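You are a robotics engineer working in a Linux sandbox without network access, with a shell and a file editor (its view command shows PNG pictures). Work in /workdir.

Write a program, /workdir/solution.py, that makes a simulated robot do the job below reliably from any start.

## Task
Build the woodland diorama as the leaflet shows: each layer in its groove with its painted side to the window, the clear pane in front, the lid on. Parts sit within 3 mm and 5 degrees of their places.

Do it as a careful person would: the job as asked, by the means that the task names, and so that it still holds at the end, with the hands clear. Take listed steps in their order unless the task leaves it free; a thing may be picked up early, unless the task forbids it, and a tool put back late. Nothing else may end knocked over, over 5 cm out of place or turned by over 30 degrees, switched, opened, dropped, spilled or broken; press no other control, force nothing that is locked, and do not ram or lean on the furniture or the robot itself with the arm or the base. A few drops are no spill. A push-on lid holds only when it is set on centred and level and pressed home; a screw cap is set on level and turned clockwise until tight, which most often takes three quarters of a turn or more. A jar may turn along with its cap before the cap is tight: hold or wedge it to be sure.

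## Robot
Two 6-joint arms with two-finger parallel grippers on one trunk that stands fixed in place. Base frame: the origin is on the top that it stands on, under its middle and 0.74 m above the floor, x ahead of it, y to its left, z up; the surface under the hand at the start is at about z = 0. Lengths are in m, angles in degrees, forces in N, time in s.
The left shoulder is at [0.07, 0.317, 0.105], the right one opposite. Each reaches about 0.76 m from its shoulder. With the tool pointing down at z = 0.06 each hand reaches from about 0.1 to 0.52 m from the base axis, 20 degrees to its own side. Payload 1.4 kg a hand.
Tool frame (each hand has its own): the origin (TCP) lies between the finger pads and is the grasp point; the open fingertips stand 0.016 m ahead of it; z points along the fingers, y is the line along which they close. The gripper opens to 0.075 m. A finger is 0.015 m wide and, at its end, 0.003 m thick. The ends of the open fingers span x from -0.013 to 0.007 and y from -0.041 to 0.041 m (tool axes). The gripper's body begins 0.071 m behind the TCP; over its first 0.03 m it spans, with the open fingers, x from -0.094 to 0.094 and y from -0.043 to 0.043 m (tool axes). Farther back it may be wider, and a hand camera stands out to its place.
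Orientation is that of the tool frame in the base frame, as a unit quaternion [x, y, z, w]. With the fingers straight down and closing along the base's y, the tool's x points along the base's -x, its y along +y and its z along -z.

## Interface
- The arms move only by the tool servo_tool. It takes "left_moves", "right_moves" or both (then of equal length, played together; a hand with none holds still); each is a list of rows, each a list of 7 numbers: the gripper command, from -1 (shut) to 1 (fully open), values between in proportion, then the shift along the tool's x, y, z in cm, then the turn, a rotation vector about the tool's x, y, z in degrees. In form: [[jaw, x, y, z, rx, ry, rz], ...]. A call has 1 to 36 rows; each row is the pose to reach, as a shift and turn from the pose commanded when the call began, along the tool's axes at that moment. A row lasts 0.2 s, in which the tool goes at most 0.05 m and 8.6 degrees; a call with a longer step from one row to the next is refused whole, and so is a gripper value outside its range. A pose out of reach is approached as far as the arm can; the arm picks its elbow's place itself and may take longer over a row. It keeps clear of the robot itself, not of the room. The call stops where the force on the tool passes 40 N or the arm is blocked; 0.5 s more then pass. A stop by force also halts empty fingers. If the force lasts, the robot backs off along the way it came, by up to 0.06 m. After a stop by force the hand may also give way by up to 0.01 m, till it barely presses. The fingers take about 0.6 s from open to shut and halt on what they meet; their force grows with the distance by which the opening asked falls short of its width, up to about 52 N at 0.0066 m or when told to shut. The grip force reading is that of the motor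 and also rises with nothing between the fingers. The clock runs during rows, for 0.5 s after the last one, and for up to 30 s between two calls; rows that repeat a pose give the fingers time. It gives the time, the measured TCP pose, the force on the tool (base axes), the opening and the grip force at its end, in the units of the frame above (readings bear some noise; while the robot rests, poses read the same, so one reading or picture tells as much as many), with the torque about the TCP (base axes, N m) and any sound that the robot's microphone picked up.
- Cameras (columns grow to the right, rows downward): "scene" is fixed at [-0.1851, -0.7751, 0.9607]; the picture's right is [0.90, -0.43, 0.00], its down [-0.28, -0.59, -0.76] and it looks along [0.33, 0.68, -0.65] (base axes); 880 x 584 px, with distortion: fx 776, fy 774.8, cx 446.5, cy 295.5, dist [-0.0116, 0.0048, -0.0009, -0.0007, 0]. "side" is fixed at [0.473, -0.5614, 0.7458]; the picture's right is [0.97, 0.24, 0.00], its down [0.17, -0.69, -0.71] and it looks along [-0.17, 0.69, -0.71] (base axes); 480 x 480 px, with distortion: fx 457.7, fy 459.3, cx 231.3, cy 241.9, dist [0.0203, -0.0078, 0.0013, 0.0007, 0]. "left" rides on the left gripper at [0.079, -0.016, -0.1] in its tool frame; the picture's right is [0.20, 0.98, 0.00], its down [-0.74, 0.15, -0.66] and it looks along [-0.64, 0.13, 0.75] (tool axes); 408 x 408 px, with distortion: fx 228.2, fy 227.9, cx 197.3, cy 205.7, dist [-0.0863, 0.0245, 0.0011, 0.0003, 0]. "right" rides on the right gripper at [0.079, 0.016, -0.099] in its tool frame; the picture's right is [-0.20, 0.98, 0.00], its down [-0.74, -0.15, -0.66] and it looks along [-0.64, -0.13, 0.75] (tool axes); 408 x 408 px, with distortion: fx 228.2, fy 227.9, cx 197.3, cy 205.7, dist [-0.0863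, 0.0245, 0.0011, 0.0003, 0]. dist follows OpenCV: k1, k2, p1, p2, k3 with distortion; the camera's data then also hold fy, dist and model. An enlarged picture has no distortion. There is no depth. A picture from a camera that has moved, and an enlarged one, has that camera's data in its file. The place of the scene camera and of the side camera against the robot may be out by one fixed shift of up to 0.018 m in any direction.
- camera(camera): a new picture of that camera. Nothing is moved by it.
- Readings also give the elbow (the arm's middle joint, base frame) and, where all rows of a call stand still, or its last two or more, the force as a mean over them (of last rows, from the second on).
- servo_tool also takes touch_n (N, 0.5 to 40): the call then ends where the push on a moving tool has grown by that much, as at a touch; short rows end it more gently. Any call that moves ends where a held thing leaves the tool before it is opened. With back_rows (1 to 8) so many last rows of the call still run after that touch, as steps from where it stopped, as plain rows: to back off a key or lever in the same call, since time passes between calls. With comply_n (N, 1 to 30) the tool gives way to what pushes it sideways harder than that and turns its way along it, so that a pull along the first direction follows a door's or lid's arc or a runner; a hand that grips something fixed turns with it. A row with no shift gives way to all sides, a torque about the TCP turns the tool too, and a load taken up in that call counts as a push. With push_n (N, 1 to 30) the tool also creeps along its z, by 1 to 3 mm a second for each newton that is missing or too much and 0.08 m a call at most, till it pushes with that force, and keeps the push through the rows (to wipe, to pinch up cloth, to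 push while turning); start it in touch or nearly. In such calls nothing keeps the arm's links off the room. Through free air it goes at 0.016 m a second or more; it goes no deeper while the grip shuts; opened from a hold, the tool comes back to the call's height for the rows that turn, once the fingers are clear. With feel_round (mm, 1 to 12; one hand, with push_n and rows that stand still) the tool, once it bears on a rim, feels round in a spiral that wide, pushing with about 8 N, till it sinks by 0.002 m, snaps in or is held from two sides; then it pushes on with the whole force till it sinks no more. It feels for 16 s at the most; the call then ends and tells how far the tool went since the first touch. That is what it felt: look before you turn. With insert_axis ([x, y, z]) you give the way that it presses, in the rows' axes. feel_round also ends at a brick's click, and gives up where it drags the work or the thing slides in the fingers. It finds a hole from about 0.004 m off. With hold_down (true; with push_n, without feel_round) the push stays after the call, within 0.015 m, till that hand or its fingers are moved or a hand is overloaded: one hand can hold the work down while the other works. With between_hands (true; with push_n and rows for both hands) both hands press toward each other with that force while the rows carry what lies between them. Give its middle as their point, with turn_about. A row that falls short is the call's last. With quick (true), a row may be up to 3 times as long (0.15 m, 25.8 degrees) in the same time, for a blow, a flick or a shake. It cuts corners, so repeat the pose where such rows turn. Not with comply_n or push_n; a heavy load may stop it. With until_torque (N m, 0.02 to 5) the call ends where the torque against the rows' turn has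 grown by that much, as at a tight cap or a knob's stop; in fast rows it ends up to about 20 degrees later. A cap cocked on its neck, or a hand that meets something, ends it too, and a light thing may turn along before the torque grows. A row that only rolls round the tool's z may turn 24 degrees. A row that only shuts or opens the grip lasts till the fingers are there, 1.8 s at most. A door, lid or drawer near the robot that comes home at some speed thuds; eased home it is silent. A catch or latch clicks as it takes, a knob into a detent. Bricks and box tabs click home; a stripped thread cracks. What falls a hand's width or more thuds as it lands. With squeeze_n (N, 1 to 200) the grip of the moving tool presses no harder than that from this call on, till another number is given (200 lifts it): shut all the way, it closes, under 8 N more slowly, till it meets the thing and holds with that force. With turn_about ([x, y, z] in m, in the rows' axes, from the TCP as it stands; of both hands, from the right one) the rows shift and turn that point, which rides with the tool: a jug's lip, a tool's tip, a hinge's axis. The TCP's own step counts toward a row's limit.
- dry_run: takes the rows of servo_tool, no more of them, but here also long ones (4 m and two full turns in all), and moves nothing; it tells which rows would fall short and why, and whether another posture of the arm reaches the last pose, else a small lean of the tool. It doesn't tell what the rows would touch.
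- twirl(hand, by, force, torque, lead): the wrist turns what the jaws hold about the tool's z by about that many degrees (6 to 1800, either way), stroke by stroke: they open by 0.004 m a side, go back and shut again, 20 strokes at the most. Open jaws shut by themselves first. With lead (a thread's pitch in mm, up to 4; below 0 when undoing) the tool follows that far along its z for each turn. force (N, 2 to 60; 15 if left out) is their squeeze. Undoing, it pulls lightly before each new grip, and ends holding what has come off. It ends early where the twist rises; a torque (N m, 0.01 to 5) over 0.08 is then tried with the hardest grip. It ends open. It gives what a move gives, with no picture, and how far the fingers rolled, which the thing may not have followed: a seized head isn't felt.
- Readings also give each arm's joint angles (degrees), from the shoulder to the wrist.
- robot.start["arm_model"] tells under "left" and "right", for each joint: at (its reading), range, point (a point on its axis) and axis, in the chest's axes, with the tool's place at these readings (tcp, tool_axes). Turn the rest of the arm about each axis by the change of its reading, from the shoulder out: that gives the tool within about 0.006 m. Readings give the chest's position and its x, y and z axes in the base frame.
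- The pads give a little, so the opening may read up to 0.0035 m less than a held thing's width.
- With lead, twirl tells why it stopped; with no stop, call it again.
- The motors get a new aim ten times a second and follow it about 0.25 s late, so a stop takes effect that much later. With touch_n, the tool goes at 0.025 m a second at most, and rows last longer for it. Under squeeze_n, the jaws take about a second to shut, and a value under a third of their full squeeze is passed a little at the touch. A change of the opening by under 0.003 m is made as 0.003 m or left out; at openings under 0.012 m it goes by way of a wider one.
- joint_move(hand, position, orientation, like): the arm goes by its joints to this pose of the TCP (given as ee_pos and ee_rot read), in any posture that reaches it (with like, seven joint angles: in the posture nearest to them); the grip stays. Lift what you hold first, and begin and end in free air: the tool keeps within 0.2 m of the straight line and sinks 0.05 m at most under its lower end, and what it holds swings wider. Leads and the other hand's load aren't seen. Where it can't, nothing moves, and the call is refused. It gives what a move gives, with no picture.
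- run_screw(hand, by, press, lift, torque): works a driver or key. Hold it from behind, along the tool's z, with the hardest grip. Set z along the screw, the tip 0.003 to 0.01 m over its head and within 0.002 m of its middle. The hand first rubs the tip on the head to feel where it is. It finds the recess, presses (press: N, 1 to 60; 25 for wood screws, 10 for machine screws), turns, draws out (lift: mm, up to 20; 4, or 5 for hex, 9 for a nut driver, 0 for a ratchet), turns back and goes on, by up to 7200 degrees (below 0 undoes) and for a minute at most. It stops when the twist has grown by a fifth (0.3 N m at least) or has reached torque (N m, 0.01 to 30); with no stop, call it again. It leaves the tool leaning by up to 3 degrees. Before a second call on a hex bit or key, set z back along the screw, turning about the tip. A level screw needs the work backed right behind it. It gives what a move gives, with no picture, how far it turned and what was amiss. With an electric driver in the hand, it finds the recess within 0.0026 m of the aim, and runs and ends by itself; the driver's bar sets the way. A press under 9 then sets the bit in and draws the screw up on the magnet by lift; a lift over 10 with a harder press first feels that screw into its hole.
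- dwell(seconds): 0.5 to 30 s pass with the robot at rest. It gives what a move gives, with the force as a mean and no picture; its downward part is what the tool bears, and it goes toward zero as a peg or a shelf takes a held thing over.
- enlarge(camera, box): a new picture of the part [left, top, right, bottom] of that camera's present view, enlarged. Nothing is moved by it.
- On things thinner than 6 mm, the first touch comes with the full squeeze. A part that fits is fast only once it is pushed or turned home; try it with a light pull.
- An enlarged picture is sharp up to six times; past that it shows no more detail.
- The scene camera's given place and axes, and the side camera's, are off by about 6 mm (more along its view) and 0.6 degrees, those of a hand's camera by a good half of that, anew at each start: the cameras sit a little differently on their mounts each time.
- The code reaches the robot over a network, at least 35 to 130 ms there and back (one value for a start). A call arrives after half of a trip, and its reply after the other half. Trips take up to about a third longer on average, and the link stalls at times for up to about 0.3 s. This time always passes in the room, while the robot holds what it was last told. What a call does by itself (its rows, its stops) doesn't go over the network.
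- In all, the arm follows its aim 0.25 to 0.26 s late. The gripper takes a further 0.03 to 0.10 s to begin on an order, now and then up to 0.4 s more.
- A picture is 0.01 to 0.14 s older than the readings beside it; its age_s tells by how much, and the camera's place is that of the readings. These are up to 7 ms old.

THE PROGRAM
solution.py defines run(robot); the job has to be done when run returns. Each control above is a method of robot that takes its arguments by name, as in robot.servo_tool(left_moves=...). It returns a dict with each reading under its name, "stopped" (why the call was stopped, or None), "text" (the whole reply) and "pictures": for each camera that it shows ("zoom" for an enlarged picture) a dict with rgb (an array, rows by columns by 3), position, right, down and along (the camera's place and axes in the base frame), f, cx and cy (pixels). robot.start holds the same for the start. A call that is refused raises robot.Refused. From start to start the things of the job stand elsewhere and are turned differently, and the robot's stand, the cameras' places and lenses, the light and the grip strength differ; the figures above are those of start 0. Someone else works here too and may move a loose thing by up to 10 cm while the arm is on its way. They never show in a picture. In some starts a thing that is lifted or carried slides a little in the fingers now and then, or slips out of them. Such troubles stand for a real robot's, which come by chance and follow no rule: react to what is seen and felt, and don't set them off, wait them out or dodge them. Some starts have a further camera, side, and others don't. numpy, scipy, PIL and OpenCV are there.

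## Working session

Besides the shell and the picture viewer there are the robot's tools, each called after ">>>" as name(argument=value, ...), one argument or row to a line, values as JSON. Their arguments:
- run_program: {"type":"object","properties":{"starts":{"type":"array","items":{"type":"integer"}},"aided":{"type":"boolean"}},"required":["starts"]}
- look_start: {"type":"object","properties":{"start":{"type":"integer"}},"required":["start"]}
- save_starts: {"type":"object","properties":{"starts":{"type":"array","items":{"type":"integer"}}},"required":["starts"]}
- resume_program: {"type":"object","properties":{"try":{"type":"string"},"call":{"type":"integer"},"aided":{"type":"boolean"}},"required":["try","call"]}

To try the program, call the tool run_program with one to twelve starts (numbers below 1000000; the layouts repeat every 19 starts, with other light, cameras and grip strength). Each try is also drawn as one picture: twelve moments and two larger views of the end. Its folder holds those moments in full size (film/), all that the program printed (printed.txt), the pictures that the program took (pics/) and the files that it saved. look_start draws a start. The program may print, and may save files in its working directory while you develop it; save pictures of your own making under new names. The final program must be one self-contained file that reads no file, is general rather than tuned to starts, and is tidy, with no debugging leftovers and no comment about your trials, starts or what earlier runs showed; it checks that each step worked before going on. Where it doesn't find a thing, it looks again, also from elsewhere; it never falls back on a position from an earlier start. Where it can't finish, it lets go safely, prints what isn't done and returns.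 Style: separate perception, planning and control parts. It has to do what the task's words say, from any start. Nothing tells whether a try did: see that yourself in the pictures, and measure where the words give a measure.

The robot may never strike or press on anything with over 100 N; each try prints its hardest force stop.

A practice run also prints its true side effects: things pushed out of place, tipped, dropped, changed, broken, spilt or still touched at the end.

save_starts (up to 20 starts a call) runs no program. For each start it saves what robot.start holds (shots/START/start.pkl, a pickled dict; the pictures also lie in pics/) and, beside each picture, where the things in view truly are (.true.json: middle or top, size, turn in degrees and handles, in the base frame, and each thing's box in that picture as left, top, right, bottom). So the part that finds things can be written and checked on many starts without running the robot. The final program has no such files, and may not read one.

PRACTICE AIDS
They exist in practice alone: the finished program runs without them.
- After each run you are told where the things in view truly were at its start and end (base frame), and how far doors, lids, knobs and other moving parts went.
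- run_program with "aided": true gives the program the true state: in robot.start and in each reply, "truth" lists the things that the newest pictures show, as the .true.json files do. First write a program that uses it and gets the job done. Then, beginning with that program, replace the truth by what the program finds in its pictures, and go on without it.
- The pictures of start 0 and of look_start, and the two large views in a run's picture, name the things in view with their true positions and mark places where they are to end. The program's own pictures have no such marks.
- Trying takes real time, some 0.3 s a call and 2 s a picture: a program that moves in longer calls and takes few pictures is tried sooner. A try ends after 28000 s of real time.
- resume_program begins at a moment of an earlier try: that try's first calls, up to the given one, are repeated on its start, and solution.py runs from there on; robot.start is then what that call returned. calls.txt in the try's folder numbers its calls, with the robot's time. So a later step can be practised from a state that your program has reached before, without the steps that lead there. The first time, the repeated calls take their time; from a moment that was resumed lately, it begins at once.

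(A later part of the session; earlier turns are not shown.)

```bash
cd /workdir && cat src/h_plan.py
```

```text
# ======================================================================
# Planning: keeping clear, and paths
# ======================================================================

PATH_CLEARANCE, TRACK_CLEARANCE = 0.022, 0.001
# The robot does not bring a gripper nearer than this to its upper arm or to the plates that the arms stand on.
OWN_ROOM = 0.014
# An arm that makes way for the other still needs this much round its foot.
SHOULDER_ROOM = 0.02
# The case is so heavy that an arm hangs this much below its command with it.
CASE_DROOP = 0.04


def raised(swivel):
    """A posture high above everything."""
    return np.array([swivel, -10.0, 85, 70, 0, 0])


def ball_gaps(some, others):
    """The least gap between two sets of balls, or stacks of such sets."""
    a, b = some[..., :3], np.swapaxes(others[..., :3], -1, -2)
    squares = np.square(a).sum(-1)[..., None] + np.square(b).sum(-2)[..., None, :] - 2 * a @ b
    return (np.sqrt(squares.clip(0)) - some[..., 3:] - others[..., None, :, 3]).min((-1, -2))


@lru_cache(maxsize=None)
def part_balls(name):
    """Balls that fill a thing's blocks."""
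    balls = []
    for middle, half in MODELS[name].blocks:
        grid = corners(*(np.linspace(-reach, reach, int(np.ceil(reach / 0.009)) + 1) for reach in half - half.min()))
        balls.append(move_balls(middle, np.c_[grid, np.full(len(grid), half.min())]))
    return np.concatenate(balls)


def room_blocks(world):
    """The table, walls just beyond all that is known to be in the room, and the space where missing things may stand."""
    sides = np.concatenate([world.outline(name)[:, 1:2] + both(0.02 if name in SEATS else 0.14) for name in world.riders(None)]
                           + [foot[None, 1:2] + both(0.14) for foot in ARM_FOOT.values()]
                           + [view.pose[1:2, 3:] + both(0.11 * (name in HANDS)) for name, view in world.cameras.items()])
    far = max([0.5] + [world.outline(name)[:, 0].max() + 0.12 * (name in SLOTS) for name in world.riders(None)])
    blocks = [block(both(2), both(2), (-1, 0)), block((far, 2), both(2), both(2)),
              block(both(2), (sides.max(), 2), both(2)), block(both(2), (-2, sides.min()), both(2))]
    blocks += [(pose(foot * (1, 1, 0)), FOOT_PLATE + OWN_ROOM) for foot in ARM_FOOT.values()]
    if world.missing:
        blocks.append(block((0.2, 2), both(2), (0, POST_TOP if "case" in world.things else 2 * END_OUTSIDE)))
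    if world.missing & set(SEATS):
        middle, half = block(both(WALL_OUTSIDE), both(END_OUTSIDE), (0, POST_TOP + 0.07))
        blocks.append((world.pose("case") @ middle, half))
    return blocks


class Space:
    """The room that one arm has, with its fingers at some opening."""

    def __init__(self, world, hand, opening, without=(), partner_postures=None):
        """Things, or the other hand, named in without do not count. The other arm may be given other postures."""
        self.world, self.hand, self.gripper = world, hand, gripper_balls(hand, opening)
        held = world.riders(hand)
        self.load = np.concatenate([np.zeros((0, 4))] + [
            move_balls(world.relative(name, hand), part_balls(name)) for name in held if name not in without])
        self.load[:, 3] += CASE_DROOP * ("case" in held)
        blocks = room_blocks(world) + [(world.pose(name) @ middle, half) for name in world.things
                                       if name not in without and name not in held
                                       for middle, half in MODELS[name].blocks]
        into = inverse(np.array([middle for middle, _ in blocks]))
        self.turns = into[:, :3, :3].transpose(1, 0, 2).reshape(-1, 3).astype(np.float32)
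        self.shifts = into[:, :3, 3].T.reshape(-1, 1).astype(np.float32)
        self.halves = np.array([half for _, half in blocks]).T.reshape(-1, 1).astype(np.float32)
        other = OTHER[hand]
        postures = world.joints(other) if partner_postures is None else partner_postures
        partner = [np.concatenate(arm_balls(other, joints, gripper_balls(other, world.opening[other])), -2).reshape(-1, 4)
                   for joints in (postures, world.motors_for(other, postures))]
        if other in without:
            partner = [balls[:len(FOOT_BALLS)] + (0, 0, 0, SHOULDER_ROOM) for balls in partner]
        self.balls, self.balls_as_read = (np.r_[POLE_BALLS, balls] for balls in partner)

    def block_gaps(self, balls):
        centres = balls[..., :3].reshape(-1, 3).T.astype(np.float32)
        beyond = (np.abs(self.turns @ centres + self.shifts) - self.halves).clip(0)
        squares = np.square(beyond).reshape(3, -1, centres.shape[1]).sum(0).min(0)
        return (np.sqrt(squares).reshape(balls.shape[:-1]) - balls[..., 3]).min(-1)

    def clearance(self, joints):
        """The robot keeps clear of itself by its readings, so there must be room by those as well as truly."""
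        carried = np.concatenate([self.gripper, self.load])
        upper, fore, tool = arm_balls(self.hand, joints, carried)
        read = arm_balls(self.hand, joints - self.world.bend(self.hand, joints), self.gripper[::2])
        moving, as_read = (np.concatenate(arm, -2)[..., len(FOOT_BALLS) + 1:, :] for arm in ((upper, fore, tool), read))
        outer = tool[..., np.linalg.norm(carried[:, :3] - WRIST_IN_TOOL, axis=1) > 0.125, :]
        own = np.minimum(ball_gaps(tool, upper) - OWN_ROOM, ball_gaps(outer, fore) + 0.02)
        return np.min([self.block_gaps(moving), ball_gaps(moving, self.balls), own,
                       ball_gaps(as_read, self.balls_as_read) + 0.005], 0)

    def margin(self, joints):
        return joint_margin(joints - self.world.bend(self.hand, joints))

    def path(self, start, goal):
        """Postures to go through by straight moves of the joints. Near a tight end, less room will do."""
        ends = np.array([start, goal])
        end_clearance, end_margin = self.clearance(ends), self.margin(ends).min()

        def free(a, b):
            joints = np.linspace(a, b, int(np.abs((b - a) * [1, 1, 1, 0.6, 0.5, 0.3]).sum() / 2) + 2)
            for part in joints[1::4], np.delete(joints, np.s_[1::4], 0):
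                from_ends = np.linalg.norm(part[:, None] - ends, axis=2)
                needed = (end_clearance - 0.002 + room * from_ends / 50).min(1).clip(None, room)
                if self.margin(part).min() < min(2, end_margin - 0.5) or (self.clearance(part) < needed).any():
                    return False
            return True

        for room in PATH_CLEARANCE, PATH_CLEARANCE / 2:
            for share, back in product((0, 0.3, 0.6, 1), (0, 8, 16)):
                a, b = (end + share * (raised(end[0]) - end) - back * np.eye(6)[1] for end in ends)
                if free(start, a) and free(b, goal) and free(a, b):
                    return shortened([start, a, b, goal], free)
            path = grow_trees(start, goal, free)
            if path:
                return shortened(path, free)
        raise NoWay(f"the {self.hand} arm has no free path")


def grow_trees(start, goal, free):
    """Join two postures by growing a random tree of paths from each."""
    trees = [[start]], [[goal]]
    known = np.array([start, goal, raised(start[0])])

    def nearest(tree, target):
        return tree[np.linalg.norm([branch[-1] for branch in tree] - target, axis=1).argmin()]

    for attempt in range(2000):
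        room = 20 + attempt / 25
        target = RANDOM.uniform(np.maximum(known.min(0) - room, JOINT_LOW), np.minimum(known.max(0) + room, JOINT_HIGH))
        branch = nearest(trees[attempt % 2], target)
        new = branch[-1] + unit(target - branch[-1]) * RANDOM.choice((4, 10, 20, 40))
        if free(branch[-1], new):
            trees[attempt % 2].append(branch + [new])
            facing = nearest(trees[1 - attempt % 2], new)
            if free(new, facing[-1]):
                path = branch + [new] + facing[::-1]
                return path[::-1] if attempt % 2 else path
    return None


def shortened(path, free):
    kept, index = [path[0]], 0
    while index < len(path) - 1:
        index = next((k for k in range(len(path) - 1, index + 1, -1) if free(path[index], path[k])), index + 1)
        kept.append(path[index])
    return kept


# ======================================================================
# Planning: grips, the tracks along which parts are lifted and set in,
# and passing a layer from hand to hand
# ======================================================================

# tools: poses of the tool on the part.
Grips = namedtuple("Grips", "tools costs")
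# wide, narrow: openings for taking and letting go. lifting, seating: heights above the stand or the
# seat, with the lean that is possible there; at the last three the part is free.
Handling = namedtuple("Handling", "grips width wide narrow lifting seating releases")
BACK_OFF, HOVER, HANDOVER_COST, BARRED = 0.045, 0.005, 7.0, 1e6


def layer_grips():
    """Pinches near an edge, with the tool tilted in the layer's plane."""
    depth, found = 0.012, []
    edges = [(shift(z=LAYER_HEIGHT), (0, 0.025, 0.048), range(-45, 66, 5)),
             (turn("y", 180), (0, 0.04), range(-45, 46, 15))]
    edges += [(shift(side * LAYER_HALF, 0, 0.087) @ turn("y", side * 90), (0,), range(-60, 61, 10)) for side in both(1)]
    for edge, offsets, tilts in edges:
        for offset, flip, tilt in product(sorted({way * size for size in offsets for way in both(1)}), (0, 180), tilts):
            tool = edge @ shift(offset, 0, -depth) @ turn("z", flip) @ turn("y", 180 + tilt) @ shift(z=-PINCH)
            found.append((tool, 30 * abs(offset) + (tilt / 50) ** 2))
    return Grips(*map(np.array, zip(*found)))


def lid_grips():
    """Pinches on the knob that keep the gripper off the rest of the lid."""
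    yaws, tilts = np.array(list(product(range(0, 360, 15), range(-60, 61, 5)))).T
    tools = shift(z=KNOB_MIDDLE) @ turn("z", yaws) @ turn("y", 180 + tilts) @ shift(z=-PINCH)
    balls = move_balls(tools, gripper_balls("left", 2 * KNOB_RADIUS))
    clear = (balls[..., 2] - balls[..., 3]).min(1) > LID_HEIGHT + 0.004
    return Grips(tools[clear], (tilts[clear] / 30) ** 2)


LAYER_HANDLING = Handling(
    layer_grips(), 2 * LAYER_FACE, wide=0.036, narrow=0.013, releases=(0.002, 0.007, 0.013, 0.02),
    lifting=[(0, 0), (0.016, 0), (0.027, 1), (0.033, 5), (0.041, 13), (0.052, 18)],
    seating=[(0.04, 1), (0.06, 2.5), (0.071, 5.5), (0.08, 9), (0.088, 12), (0.102, 18), (0.115, 24)])
LID_HANDLING = Handling(
    lid_grips(), 2 * KNOB_RADIUS, wide=0.06, narrow=0.05, releases=(-0.002,),
    lifting=[(0, 0), (0.01, 0), (0.018, 0), (0.025, 2), (0.035, 5), (0.05, 10)],
    seating=[(0.008, 0), (0.016, 0), (0.024, 0), (0.031, 1), (0.04, 3), (0.05, 6)])


def handling_of(name):
    return LID_HANDLING if name == "lid" else LAYER_HANDLING


def rising_tracks(hand, name, base, profile):
    """Ways for a part to rise from a pose, each with a cost.

    The wrist cannot point straight down far above the table, so the part may lean: about its
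    length as far as the profile (heights and angles) lets it, and higher up about the wrist's axis.
    """
    heights, angles = np.array(profile, float).T
    across = unit(np.cross(base[:3, 3] - ARM_FOOT[hand], UP))
    along = base[:3, 0] * np.sign(base[:3, 0] @ across)
    filling = part_balls(name)[:, :3] @ base[:3, :3].T
    ways = [(share, share * angles[:, None] * along) for share in (0, 0.33, 0.66, 1)]
    ways += [(share, share * (angles[:, None] - 12).clip(0) * across) for share in (0.5, 1.1)]
    for share, turns in ways:
        leans = pose(rotation=Rotation.from_rotvec(turns, degrees=True).as_matrix())
        dip = filling[:, 2].min() - apply(leans, filling)[..., 2].min(1)
        yield pose(base[:3, 3] + (heights + dip)[:, None] * UP) @ leans @ pose(rotation=base[:3, :3]), 2 * share


def track_costs(space, track, tools, least_margin):
    """For each grip, how awkward it is to take a part along a track."""
    joints = solve_joints(space.hand, track[None] @ tools[:, None])
    margin, clearance = space.margin(joints).min(1), np.full(len(tools), -1.0)
    for index in np.nonzero(margin > least_margin)[0]:
        clearance[index] = space.clearance(joints[index, [0, 1, -3, -1]]).min()
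    costs = (8 - margin).clip(0) / 2.5 + (0.005 - clearance).clip(0) * 800
    return np.where(clearance > TRACK_CLEARANCE, costs, BARRED)


def best_tracks(space, name, options, tools, least_margin):
    """For each grip, the cheapest of some tracks and its cost."""
    costs, tracks = np.full(len(tools), BARRED), [None] * len(tools)
    for track, extra in sorted(options, key=lambda option: option[1]):
        hopeful = np.nonzero(costs > extra + 0.3)[0]
        if len(hopeful) and space.block_gaps(move_balls(track[-3:], part_balls(name))).min() > 0.002:
            for index, cost in zip(hopeful, extra + track_costs(space, track, tools[hopeful], least_margin)):
                if cost < costs[index]:
                    costs[index], tracks[index] = cost, track
    return costs, tracks


def lifting_tracks(world, hand, name, tools, least_margin=2.5):
    """Tracks that lift a part above its neighbours or, failing that, just out of its stand, at worst leaning early."""
    handling, base = handling_of(name), world.pose(name)
    space = Space(world, hand, handling.wide, (name, OTHER[hand]))
    crowded = any(gap(base, world.pose(other))[0] < 0.1 for other in LAYERS if other != name and other in world.things)
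    early = [(height, max(lean, 6000 * height ** 2)) for height, lean in handling.lifting]
    options = [(track, cost + extra + 3 * crowded) for profile, extra in ((handling.lifting, 0), (early, 2 * HANDOVER_COST))
               for track, cost in rising_tracks(hand, name, base, profile)]
    if crowded:
        options += rising_tracks(hand, name, base, handling.lifting + [(0.075, 20), (0.1, 25), (0.122, 30)])
    return best_tracks(space, name, options, tools, least_margin)


def seating_tracks(world, hand, name, tools, least_margin=2.5, stretch=1.0):
    """Tracks from where a part is let go, at or a little above its seat, to the air above the case."""
    handling, seat = handling_of(name), world.pose("case") @ SEATS[name]
    space = Space(world, hand, handling.narrow, (name, OTHER[hand]))
    options = [(track, 1.5 * cost + 150 * release) for release in handling.releases
               for track, cost in rising_tracks(hand, name, seat, [(stretch * release, 0)] + handling.seating)]
    return best_tracks(space, name, options, tools, least_margin)


def lifting_track(world, hand, name, tool):
    """The tool's poses for lifting a part with a chosen grip."""
    track = lifting_tracks(world, hand, name, tool[None], -1)[1][0]
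    if track is None:
        raise NoWay(f"the {name} is out of reach")
    return track @ tool


def seating_track(world, hand, name, tool):
    """The tool's poses for seating a part with a chosen grip, from the last to the first, or None.

    A grip that has not turned out quite as planned may have to let go a little higher.
    """
    tracks = (seating_tracks(world, hand, name, tool[None], 0.5, stretch)[1][0] for stretch in (1.0, 1.35))
    return next((track @ tool for track in tracks if track is not None), None)


@lru_cache(maxsize=None)
def meeting_places():
    """Poses for a layer between the arms, and each hand's joint margin there with each grip."""
    count = 1200
    x, y, z, yaw, lean, swing = RANDOM.uniform((0.2, -0.15, 0.2, -140, -10, -70), (0.45, 0.15, 0.42, -40, 110, 70),
                                               (count, 6)).T
    places = on_table(x, y, yaw, z) @ turn("x", lean) @ turn("y", swing) @ shift(z=-LAYER_HEIGHT / 2)
    return places, {hand: np.array([joint_margin(solve_joints(hand, places @ tool))
                                    for tool in LAYER_HANDLING.grips.tools]) for hand in HANDS}


@lru_cache(maxsize=None)
def grip_shadows():
    """The cells of a layer's plane that the gripper sweeps, with some room, on its way to each grip."""
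    cell, size, tools = 0.005, 150, LAYER_HANDLING.grips.tools
    shadows = np.zeros((len(tools), size, size), np.uint8)
    balls = np.unique(np.r_[gripper_balls("left", 0.0), [(*WRIST_IN_TOOL, 0.06)]] * [1, 0, 1, 1], axis=0)
    for shadow, tool in zip(shadows, tools):
        for x, _, z, radius in move_balls(tool @ shift(z=[0, -BACK_OFF / 2, -BACK_OFF]), balls).reshape(-1, 4) / cell:
            cv2.circle(shadow, (round(x + size / 2), round(z + size / 2)), round(radius + 1.6), 1, -1)
    return shadows.reshape(len(tools), -1).astype(np.float32)


@lru_cache(maxsize=None)
def passing_costs(giver):
    """The cost of passing a layer from each grip of one hand to each grip of the other."""
    margins = meeting_places()[1]
    shared = (margins[giver] > 12).astype(np.float32) @ (margins[OTHER[giver]] > 12).T
    apart = grip_shadows() @ grip_shadows().T == 0
    return np.where(apart & (shared >= 8), HANDOVER_COST + 20 / (shared + 1), BARRED)


def finishing_costs(seating, handovers):
    """For each hand and grip, the cost of seating a layer with at most so many handovers."""
    costs = seating
    for _ in range(handovers):
        costs = {hand: np.minimum(seating[hand],
                                  (passing_costs(hand) + LAYER_HANDLING.grips.costs + costs[OTHER[hand]]).min(1))
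                 for hand in HANDS}
    return costs


def grip_costs(world, name, tried, least_margin):
    """For each hand and grip, the cost of taking a part to its place. Hands and grips that were tried before cost more."""
    grips = handling_of(name).grips
    lifting = {hand: lifting_tracks(world, hand, name, grips.tools, least_margin)[0] + grips.costs for hand in HANDS}
    for hand, tool in tried:
        lifting[hand] += 1.5 + 3 * (gap(tool, grips.tools)[1] < 8)
    seating = {hand: seating_tracks(world, hand, name, grips.tools, max(least_margin, 1))[0] for hand in HANDS}
    if name in LAYERS and min((lifting[hand] + seating[hand]).min() for hand in HANDS) > HANDOVER_COST:
        seating = finishing_costs(seating, 3)
    return np.array([lifting[hand] + seating[hand] for hand in HANDS])


def choose_grip(world, name, tried=()):
    """The hand that should pick a part up, and the tool's pose on the part."""
    for least_margin in 2.5, -0.5:
        costs = grip_costs(world, name, tried, least_margin)
        if costs.min() < BARRED:
            hand, index = np.unravel_index(costs.argmin(), costs.shape)
            return HANDS[hand], handling_of(name).grips.tools[index]
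    raise NoWay(f"no grip takes the {name} to its place")


def random_places(count):
    """Poses for a layer between the arms, any way up."""
    middles = RANDOM.uniform((0.2, -0.15, 0.2), (0.45, 0.15, 0.42), (count, 3))
    return pose(middles, Rotation.random(count, RANDOM).as_matrix()) @ shift(z=-LAYER_HEIGHT / 2)


def plan_handover(world, giver, name):
    """Where the giver should hold a layer out, and the other hand's grip on it."""
    taker, grips, wide = OTHER[giver], LAYER_HANDLING.grips, LAYER_HANDLING.wide
    holding, in_and_out = world.relative(giver, name), shift(z=[0, -BACK_OFF])
    giver_space = Space(world, giver, wide, [taker])
    room = ball_gaps(move_balls(grips.tools, gripper_balls(taker, wide)), move_balls(holding, giver_space.gripper))
    seating = {hand: seating_tracks(world, hand, name, grips.tools)[0] for hand in HANDS}
    costs = finishing_costs(seating, 2)[taker] + grips.costs + 300 * (0.025 - room).clip(0) + BARRED * (room < 0.01)
    places = np.r_[meeting_places()[0], random_places(20000)]
    giving = solve_joints(giver, places @ holding)
    places, giving = places[joint_margin(giving) > 8], giving[joint_margin(giving) > 8]
    for index in np.argsort(costs)[:(costs < BARRED).sum()]:
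        ease = np.minimum(joint_margin(solve_joints(taker, places @ grips.tools[index])), joint_margin(giving))
        merits = np.where(ease > 8, ease.clip(None, 20) + 10 * places[:, 2, 2], -BARRED)
        for place in np.argsort(-merits)[:min(12, (ease > 8).sum())]:
            taking = solve_joints(taker, places[place] @ grips.tools[index] @ in_and_out)
            leaving = solve_joints(giver, places[place] @ holding @ in_and_out)
            if (min(joint_margin(taking).min(), joint_margin(leaving).min()) > 6
                    and giver_space.clearance(leaving).min() > 0.03
                    and Space(world, taker, wide, [name], giving[place]).clearance(taking).min() > 0.01):
                return places[place], grips.tools[index]
    raise NoWay(f"the {name} cannot be passed to the other hand")


def first_reachable(space, tools, least_clearance):
    """The index of the first of some rows of tool poses that an arm can go through."""
    joints = solve_joints(space.hand, tools)
    for index in np.nonzero(space.margin(joints).min(1) > 6)[0]:
        if space.clearance(joints[index]).min() > least_clearance:
            return index
    raise NoWay(f"the {space.hand} hand has no room for what it holds")


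def setting_way(space, tools, height):
    """The first of some poses of the tool to which it can come down, and from which it can withdraw: its index and the way."""
    ways = np.stack([shift(z=height) @ tools, tools, tools @ shift(z=-BACK_OFF)], 1)
    index = first_reachable(space, ways, 0.004)
    return index, ways[index, :2]


def laying_way(world, name, count=30000):
    """The tool's way down with a held part, to just above a free bit of the table; the part lies as low as it can."""
    x, y, yaw, spin, tip = RANDOM.uniform((0.1, -0.5, 0, 0, -40), (0.45, 0.5, 360, 360, 90), (count, 5)).T
    flat = turn("x", RANDOM.choice(both(90), count) * (name in LAYERS))
    places = on_table(x, y, yaw) @ turn("x", tip.clip(0)) @ turn("z", spin) @ flat @ inverse(MODELS[name].blocks[0][0])
    heights, hand = apply(places, FALLEN_MODELS[name].bounds)[..., 2], world.holder(name)
    tools = (shift(z=HOVER - heights.min(1)) @ places)[np.argsort(np.ptp(heights, axis=1))] @ world.relative(hand, name)
    return setting_way(Space(world, hand, handling_of(name).wide, [OTHER[hand]]), tools, BACK_OFF)[1]


def showing_posture(world, hand, name):
    """A posture in which a hand holds a part out, with a face toward the other arm."""
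    places = random_places(5000)
    toward = unit(ARM_FOOT[OTHER[hand]] + (0.15, 0, 0.4) - places[:, :3, 3])
    merits = np.abs((places[:, :3, 1] * toward).sum(1)) + SIDE[hand] * places[:, 1, 3] + places[:, 2, 2] * (name == "lid") * 3
    tools = places[np.argsort(-merits), None] @ world.relative(hand, name)
    return solve_joints(hand, tools[first_reachable(Space(world, hand, world.opening[hand]), tools, 0.04), 0])


# ======================================================================
# Planning: where a hand's camera should look from
# ======================================================================

FULL_VIEW = 7.0


def skeleton(hand, joints):
    """A few points along an arm."""
    shoulder, elbow, pitch, _, tool = arm_frames(hand, joints)
    return np.concatenate([apply(shoulder, [(0, 0, 0.16), (0, 0, UPPER_ARM)]), apply(elbow, [(0.12, 0, FOREARM_RISE)]),
                           apply(pitch, [(0, 0, 0), (WRIST_LINK, 0, 0.05)]), apply(tool, [(0, 0, -0.1), (0, 0, -0.02)])], -2)


def looking_postures(world, hand, target, count=60000):
    """Easy postures, most of which have a point in the part of the camera's picture that the fingers leave free."""
    low, high = (-110, -70, 40, -10, -70, -110), (110, 45, 165, 82, 70, 110)
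    aside = RANDOM.normal((-14, 0), 13, (count, 2))
    cameras = (pose(target, Rotation.random(count, RANDOM).as_matrix()) @ shift(z=-RANDOM.uniform(0.2, 0.6, count))
               @ turn("x", aside[:, 0]) @ turn("y", aside[:, 1]))
    joints = np.r_[solve_joints(hand, cameras[cameras[:, 2, 3] > 0.15] @ inverse(world.mount(hand))),
                   RANDOM.uniform(low, high, (count // 10, 6))]
    easy = (joint_margin(joints) > 6) & (joints > low).all(1) & (joints < high).all(1)
    return joints[easy][tool_pose(hand, joints[easy])[:, 2, 3] > 0.14]


def viewpoint(world, hand, points, liking, partner_postures=(), distance=0.3):
    """A posture from which a hand's camera sees some points.

    liking rates the directions from the points to the camera. The other arm is about to go
    through partner_postures, and will be in the last of them while the camera looks.
    """
    other, view = OTHER[hand], world.cameras[hand]
    joints = np.r_[[world.joints(hand)], looking_postures(world, hand, points.mean(0))]
    cameras = tool_pose(hand, joints) @ world.mount(hand)
    pixels = view.pixels((points - cameras[:, None, :3, 3]) @ cameras[:, :3, :3])
    shown = view.holds(pixels, 15) & (pixels[..., 1] < 0.7 * view.size[1])
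    away = cameras[:, :3, 3] - points.mean(0)
    stops = np.array([world.joints(other), *partner_postures])
    passing = np.concatenate([stops] + [np.linspace(a, b, 6) for a, b in zip(stops, stops[1:])])
    room = cKDTree(skeleton(other, passing).reshape(-1, 3)).query(skeleton(hand, joints))[0].min(1)
    merit = (liking(unit(away)) - 4 * np.abs(np.linalg.norm(away, axis=1) - distance) - 60 * (0.19 - room).clip(0)
             - np.linalg.norm(joints - joints[0], axis=1) / 400)
    merit[0] += 0.3
    partner = arm_balls(other, stops[-1], gripper_balls(other, 0.03)[::2])
    space = Space(world, hand, FULL_OPENING, partner_postures=stops)
    best, best_merit = None, -np.inf
    for index in np.argsort(-merit - FULL_VIEW * shown.mean(1)):
        if merit[index] + FULL_VIEW * shown[index].mean() <= best_merit:
            break
        eye = cameras[index, :3, 3]
        balls = np.concatenate([*partner, POLE_BALLS, *arm_balls(hand, joints[index], space.gripper)])
        total = merit[index] + FULL_VIEW * (shown[index] & ~behind_balls(points - eye, balls - (*eye, 0))).mean()
        if total > best_merit and space.clearance(joints[index]) > (0.032 if index else PATH_CLEARANCE):
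            best, best_merit = joints[index], total
    if best is None:
        raise NoWay(f"the {hand} hand has nowhere to look from")
    return best
```

```bash
cd /workdir && cat src/i_arms.py && cat dev/common.py && cat dev/x4.py && ls runs | tail -30
```

```text
# ======================================================================
# Control: moving the arms so that their true poses are the wanted ones
# ======================================================================

# How far a joint trails its command while it moves, and at most while it sticks.
JOINT_FRICTION = np.array([0.05, 0.18, 0.1, 0.38, 0.42, 0.5])
JOINT_STICTION = np.array([0.3, 0.5, 0.6, 0.8, 0.8, 0.8])
BRISK, CAREFUL, GENTLE = (0.038, 6.5), (0.015, 4.0), (0.005, 1.5)
FULL_SQUEEZE = 200


class Arms:
    def __init__(self, robot, world):
        self.robot, self.world, self.readings = robot, world, robot.start
        self.jaw = dict.fromkeys(HANDS, 1.0)
        self.aim_at_readings()

    def aim_at_readings(self):
        """At the start and after a stop, both arms are commanded to where they are."""
        self.aim = {hand: read_pose(self.readings, hand) for hand in HANDS}
        self.trim, self.aim_unknown = {hand: np.zeros(6) for hand in HANDS}, set()

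    def rows(self, hand, aims):
        twists = pose_to_twist(inverse(self.aim[hand]) @ np.array(aims))
        return np.c_[np.full(len(aims), self.jaw[hand]), 100 * twists[:, :3], np.degrees(twists[:, 3:])].tolist()

    def send(self, aims, **options):
        """Command a row for each of some poses of one hand, or of both."""
        for first in range(0, max(map(len, aims.values())), 36):
            batches = {hand: poses[first:first + 36] for hand, poses in aims.items()}
            try:
                self.readings = self.robot.servo_tool(
                    **{hand + "_moves": self.rows(hand, batch) for hand, batch in batches.items()}, **options)
            except self.robot.Refused as refusal:
                raise Trouble(f"a move was refused: {refusal}") from None
            self.world.note_readings(self.readings)
            self.aim.update({hand: batch[-1] for hand, batch in batches.items()})
            if self.readings["stopped"]:
                self.aim_at_readings()
                raise Trouble(self.readings["stopped"])
            if "hand out of reach" in self.readings["text"]:
                for hand in batches:
                    self.aim[hand], self.trim[hand] = read_pose(self.readings, hand), np.zeros(6)
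                    self.aim_unknown.add(hand)
                raise Trouble("a move fell short")

    def aim_afresh(self, hand):
        """After a move that fell short the command is only roughly known. A joint move in free air sets it."""
        aim = self.aim[hand]
        with suppress(self.robot.Refused):
            self.readings = self.robot.joint_move(
                hand=hand, position=aim[:3, 3].tolist(), orientation=Rotation.from_matrix(aim[:3, :3]).as_quat().tolist(),
                like=self.readings[hand + "_joint angles"])
            self.world.note_readings(self.readings)
            self.aim_unknown.discard(hand)

    def follow(self, paths, pace):
        """Take one arm, or both in step, through true postures; pace is the longest shift and turn of a row."""
        dense, steps = {}, []
        for hand, path in paths.items():
            path = np.array([self.world.motors[hand], *self.world.motors_for(hand, np.array(path))])
            dense[hand] = np.concatenate([np.linspace(a, b, 30, endpoint=False) for a, b in zip(path, path[1:])] + [path[-1:]])
            tools = tool_pose(hand, dense[hand])
            steps.append(np.max(np.transpose(gap(tools[:-1], tools[1:])) / pace, 1))
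        effort = np.r_[0, np.cumsum(np.max(steps, 0) + 1e-6)]
        ease = np.minimum.reduce([np.full(len(effort), 1.0), 0.35 + effort / 2, 0.25 + (effort[-1] - effort) / 2])
        clock = np.r_[0, np.cumsum(np.diff(effort) / ease[1:])]
        ticks, aims = np.linspace(0, clock[-1], int(clock[-1]) + 2), {}
        for hand in paths:
            motors = np.array([np.interp(ticks, clock, joint) for joint in dense[hand].T]).T
            lead = JOINT_FRICTION * np.tanh(np.diff(motors, axis=0) / 0.04)
            aims[hand] = list(tool_pose(hand, (motors[1:] + lead + self.trim[hand]).clip(JOINT_LOW, JOINT_HIGH)))
        bridge = int(np.max([np.divide(gap(self.aim[hand], aims[hand][0]), BRISK) for hand in paths])) + 1
        self.send({hand: [blend(self.aim[hand], poses[0], k / bridge) for k in range(1, bridge)] + poses + poses[-1:] * 2
                   for hand, poses in aims.items()})

    def travel(self, hand, joints, pace=BRISK):
        """Go to a posture by a path that keeps clear of everything."""
        self.trim[hand] = np.zeros(6)
        if not np.allclose(joints, self.world.joints(hand)):
            space = Space(self.world, hand, self.world.opening[hand])
            self.follow({hand: space.path(self.world.joints(hand), joints)[1:]}, pace)
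        if hand in self.aim_unknown:
            self.aim_afresh(hand)

    def park(self, hand):
        self.travel(hand, raised(SIDE[hand] * 10))

    def glide(self, hand, tools, pace):
        """Take the tool through some poses in straight lines."""
        self.follow({hand: solve_joints(hand, subdivided([self.world.pose(hand), *tools]))}, pace)

    def settle(self, hand, tool, points=((0, 0, 0),)):
        """Work against friction and load until some points, in the tool's frame, are in place. Gives their miss."""
        wanted = self.world.motors_for(hand, solve_joints(hand, tool))
        for gain in 0.8, 0.6, 0.5, 0.5, 0:
            miss = np.linalg.norm(apply(tool, points) - apply(self.world.pose(hand), points), axis=1).max()
            lag = solve_joints(hand, self.aim[hand]) - self.world.motors[hand]
            self.trim[hand] = lag - lag.clip(-JOINT_STICTION, JOINT_STICTION)
            if miss < 0.0023 - 0.0015 * gain or not gain:
                return miss
            motors = self.world.motors[hand] + lag + (gain * (wanted - self.world.motors[hand])).clip(-2, 2)
            self.send({hand: [tool_pose(hand, motors.clip(JOINT_LOW, JOINT_HIGH))] * 3})

    def open_to(self, hand, opening, squeeze=FULL_SQUEEZE):
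        self.jaw[hand], self.trim[hand] = 2 * opening / FULL_OPENING - 1, np.zeros(6)
        self.send({hand: [self.aim[hand]] * 2}, squeeze_n=squeeze)

    def width(self, hand):
        return self.readings[hand + "_width"]

    def empty(self, hand):
        return self.jaw[hand] > -1 or self.width(hand) < 0.0015
import sys,glob,json,pickle,os
def load_src(g,upto=None):
    for f in sorted(glob.glob('/workdir/src/*.py')):
        exec(compile(open(f).read(),f,'exec'),g)
        if upto and os.path.basename(f).startswith(upto): break
load_src(globals())
np.set_printoptions(precision=4,suppress=True,linewidth=170)
def truth(s):
    T={}
    for f in glob.glob(f'/workdir/shots/{s%19}/pics/*.true.json'):
        for t in json.load(open(f))['things']: T[t['name']]=t
    return T
def tpose(t): return on_table(t['centre'][0],t['centre'][1],t['yaw'])
def start(s): return pickle.load(open(f'/workdir/shots/{s}/start.pkl','rb'))
def loadlog(run): return pickle.load(open(glob.glob(f'/workdir/runs/{run}*/log.pkl')[0],'rb'))
def sheet(ims,cols,out='/workdir/v/a.png',size=None,labels=None):
    ims=[np.ascontiguousarray(i) for i in ims]
    if size: ims=[cv2.resize(i,(int(i.shape[1]*size/i.shape[0]),size),interpolation=cv2.INTER_AREA if i.shape[0]>size else cv2.INTER_CUBIC) for i in ims]
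    h=max(i.shape[0] for i in ims); w=max(i.shape[1] for i in ims); rows=-(-len(ims)//cols)
    S=np.zeros((rows*h,cols*w,3),np.uint8)
    for k,i in enumerate(ims):
        i=i.copy(); cv2.putText(i,str(labels[k] if labels else k),(4,16),0,0.55,(255,0,255),2)
        S[k//cols*h:k//cols*h+i.shape[0],k%cols*w:k%cols*w+i.shape[1]]=i
    cv2.imwrite(out,S[:,:,::-1])
def overlay(view,items,k=2):
    im=cv2.resize((255*(view.rgb/255.)**.8).astype(np.uint8),None,fx=k,fy=k,interpolation=cv2.INTER_CUBIC)
    for px,al,w in items:
        for p,a,c in zip(px,al,w):
            p=(p+.5)*k-.5
            if np.abs(p).max()>1e4: continue
            cv2.line(im,tuple(((p-2*a)*16).astype(int).tolist()),tuple(((p+2*a)*16).astype(int).tolist()),(0,255,0) if c>.5 else (255,0,0),1,cv2.LINE_AA,4)
    return im
def restore(L,snap):
    w=World(L['start']); w.mean=snap['mean'].copy(); w.cov=snap['cov'].astype(float); w.places=dict(snap['places']); w.things={k:Thing(*v) for k,v in snap['things'].items()}
    w.motors=dict(snap['motors']); w.opening=dict(snap['opening']); w.missing=set(snap.get('missing',())); return w
def logview(d):
    p=d['pose']; return View(d['camera'],dict(rgb=cv2.imdecode(d['jpg'],1),right=p[:3,0],down=p[:3,1],along=p[:3,2],position=p[:3,3],f=d['focal'][0],fy=d['focal'][1],cx=d['centre'][0],cy=d['centre'][1],dist=d['dist']),d['cast'])
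def drawfit(w,view,name,P,k=1):
    e=Edges(w.sight(view,name),P,np.diag(MODEL_ERROR**2))
    if e.count<8: return overlay(view,[],k)
    e.settle(np.zeros((1,6)),np.zeros(6),np.diag(MODEL_ERROR**-2.)*100)
    return overlay(view,[(e.pixels,e.along,e.sure)],k)
yaw_of=heading
# practice: parts are let go in mid-carry, and the job has to recover
_rg=np.random.default_rng(int(time.time()*1e6)%2**32); _D={'left':None,'todo':set()}
_send=Arms.send
def _dropping(a,A,**k):
    hand,aims=list(A.items())[0]
    if _D['left'] is not None and a.world.riders(hand):
        if _D['left']<len(aims):
            n=_D['left']; _D['left']=None; aims=list(aims[max(0,n-30):n+2]); aims+=aims[-1:]*2
            tw=pose_to_twist(inverse(a.aim[hand])@np.array(aims)); jaw=np.full(len(aims),-1.); jaw[-5:]=.3 if 'lid' in a.world.riders(hand) else -.3
            a.readings=a.robot.servo_tool(**{hand+'_moves':np.c_[jaw,100*tw[:,:3],np.degrees(tw[:,3:])].tolist()}); a.aim[hand]=aims[-1]
            if a.readings['stopped']: a.aim_at_readings()
            a.open_to(hand,.07); a.open_to(hand,0); raise Trouble('DROP '+a.world.riders(hand)[0][:4])
        _D['left']-=len(aims)
    return _send(a,A,**k)
Arms.send=_dropping
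def _arm(h,r,hand,n):
    if n in _D['todo']: _D['todo'].discard(n); _D['left']=int(_rg.integers(7,32))
_wrap(Hands,'close_on',_arm)
_persist=persist
def persist(n,*a):
    try: _persist(n,*a)
    except Hopeless as h: print('Gave up',n)
class _Some(dict):
    some=None
    def __iter__(s):
        import sys
        return iter(s.some) if sys._getframe(1).f_code.co_name=='build' else dict.__iter__(s)
SEATS=_Some(SEATS); _c=set(map(str,_rg.choice(list(SEATS),3,replace=False))); SEATS.some=[n for n in SEATS if n in _c]; _D['todo']=_c; ATTEMPTS=5
029_start224
029_start228
029_start229
029_start230
029_start231
029_start233
029_start234
029_start251
030_start5
031_start5
032_start5
033_start5
034_start235
034_start236
034_start237
034_start238
034_start239
034_start240
034_start241
034_start242
034_start243
034_start244
035_start10
035_start11
035_start12
035_start13
035_start14
035_start7
035_start8
035_start9
```

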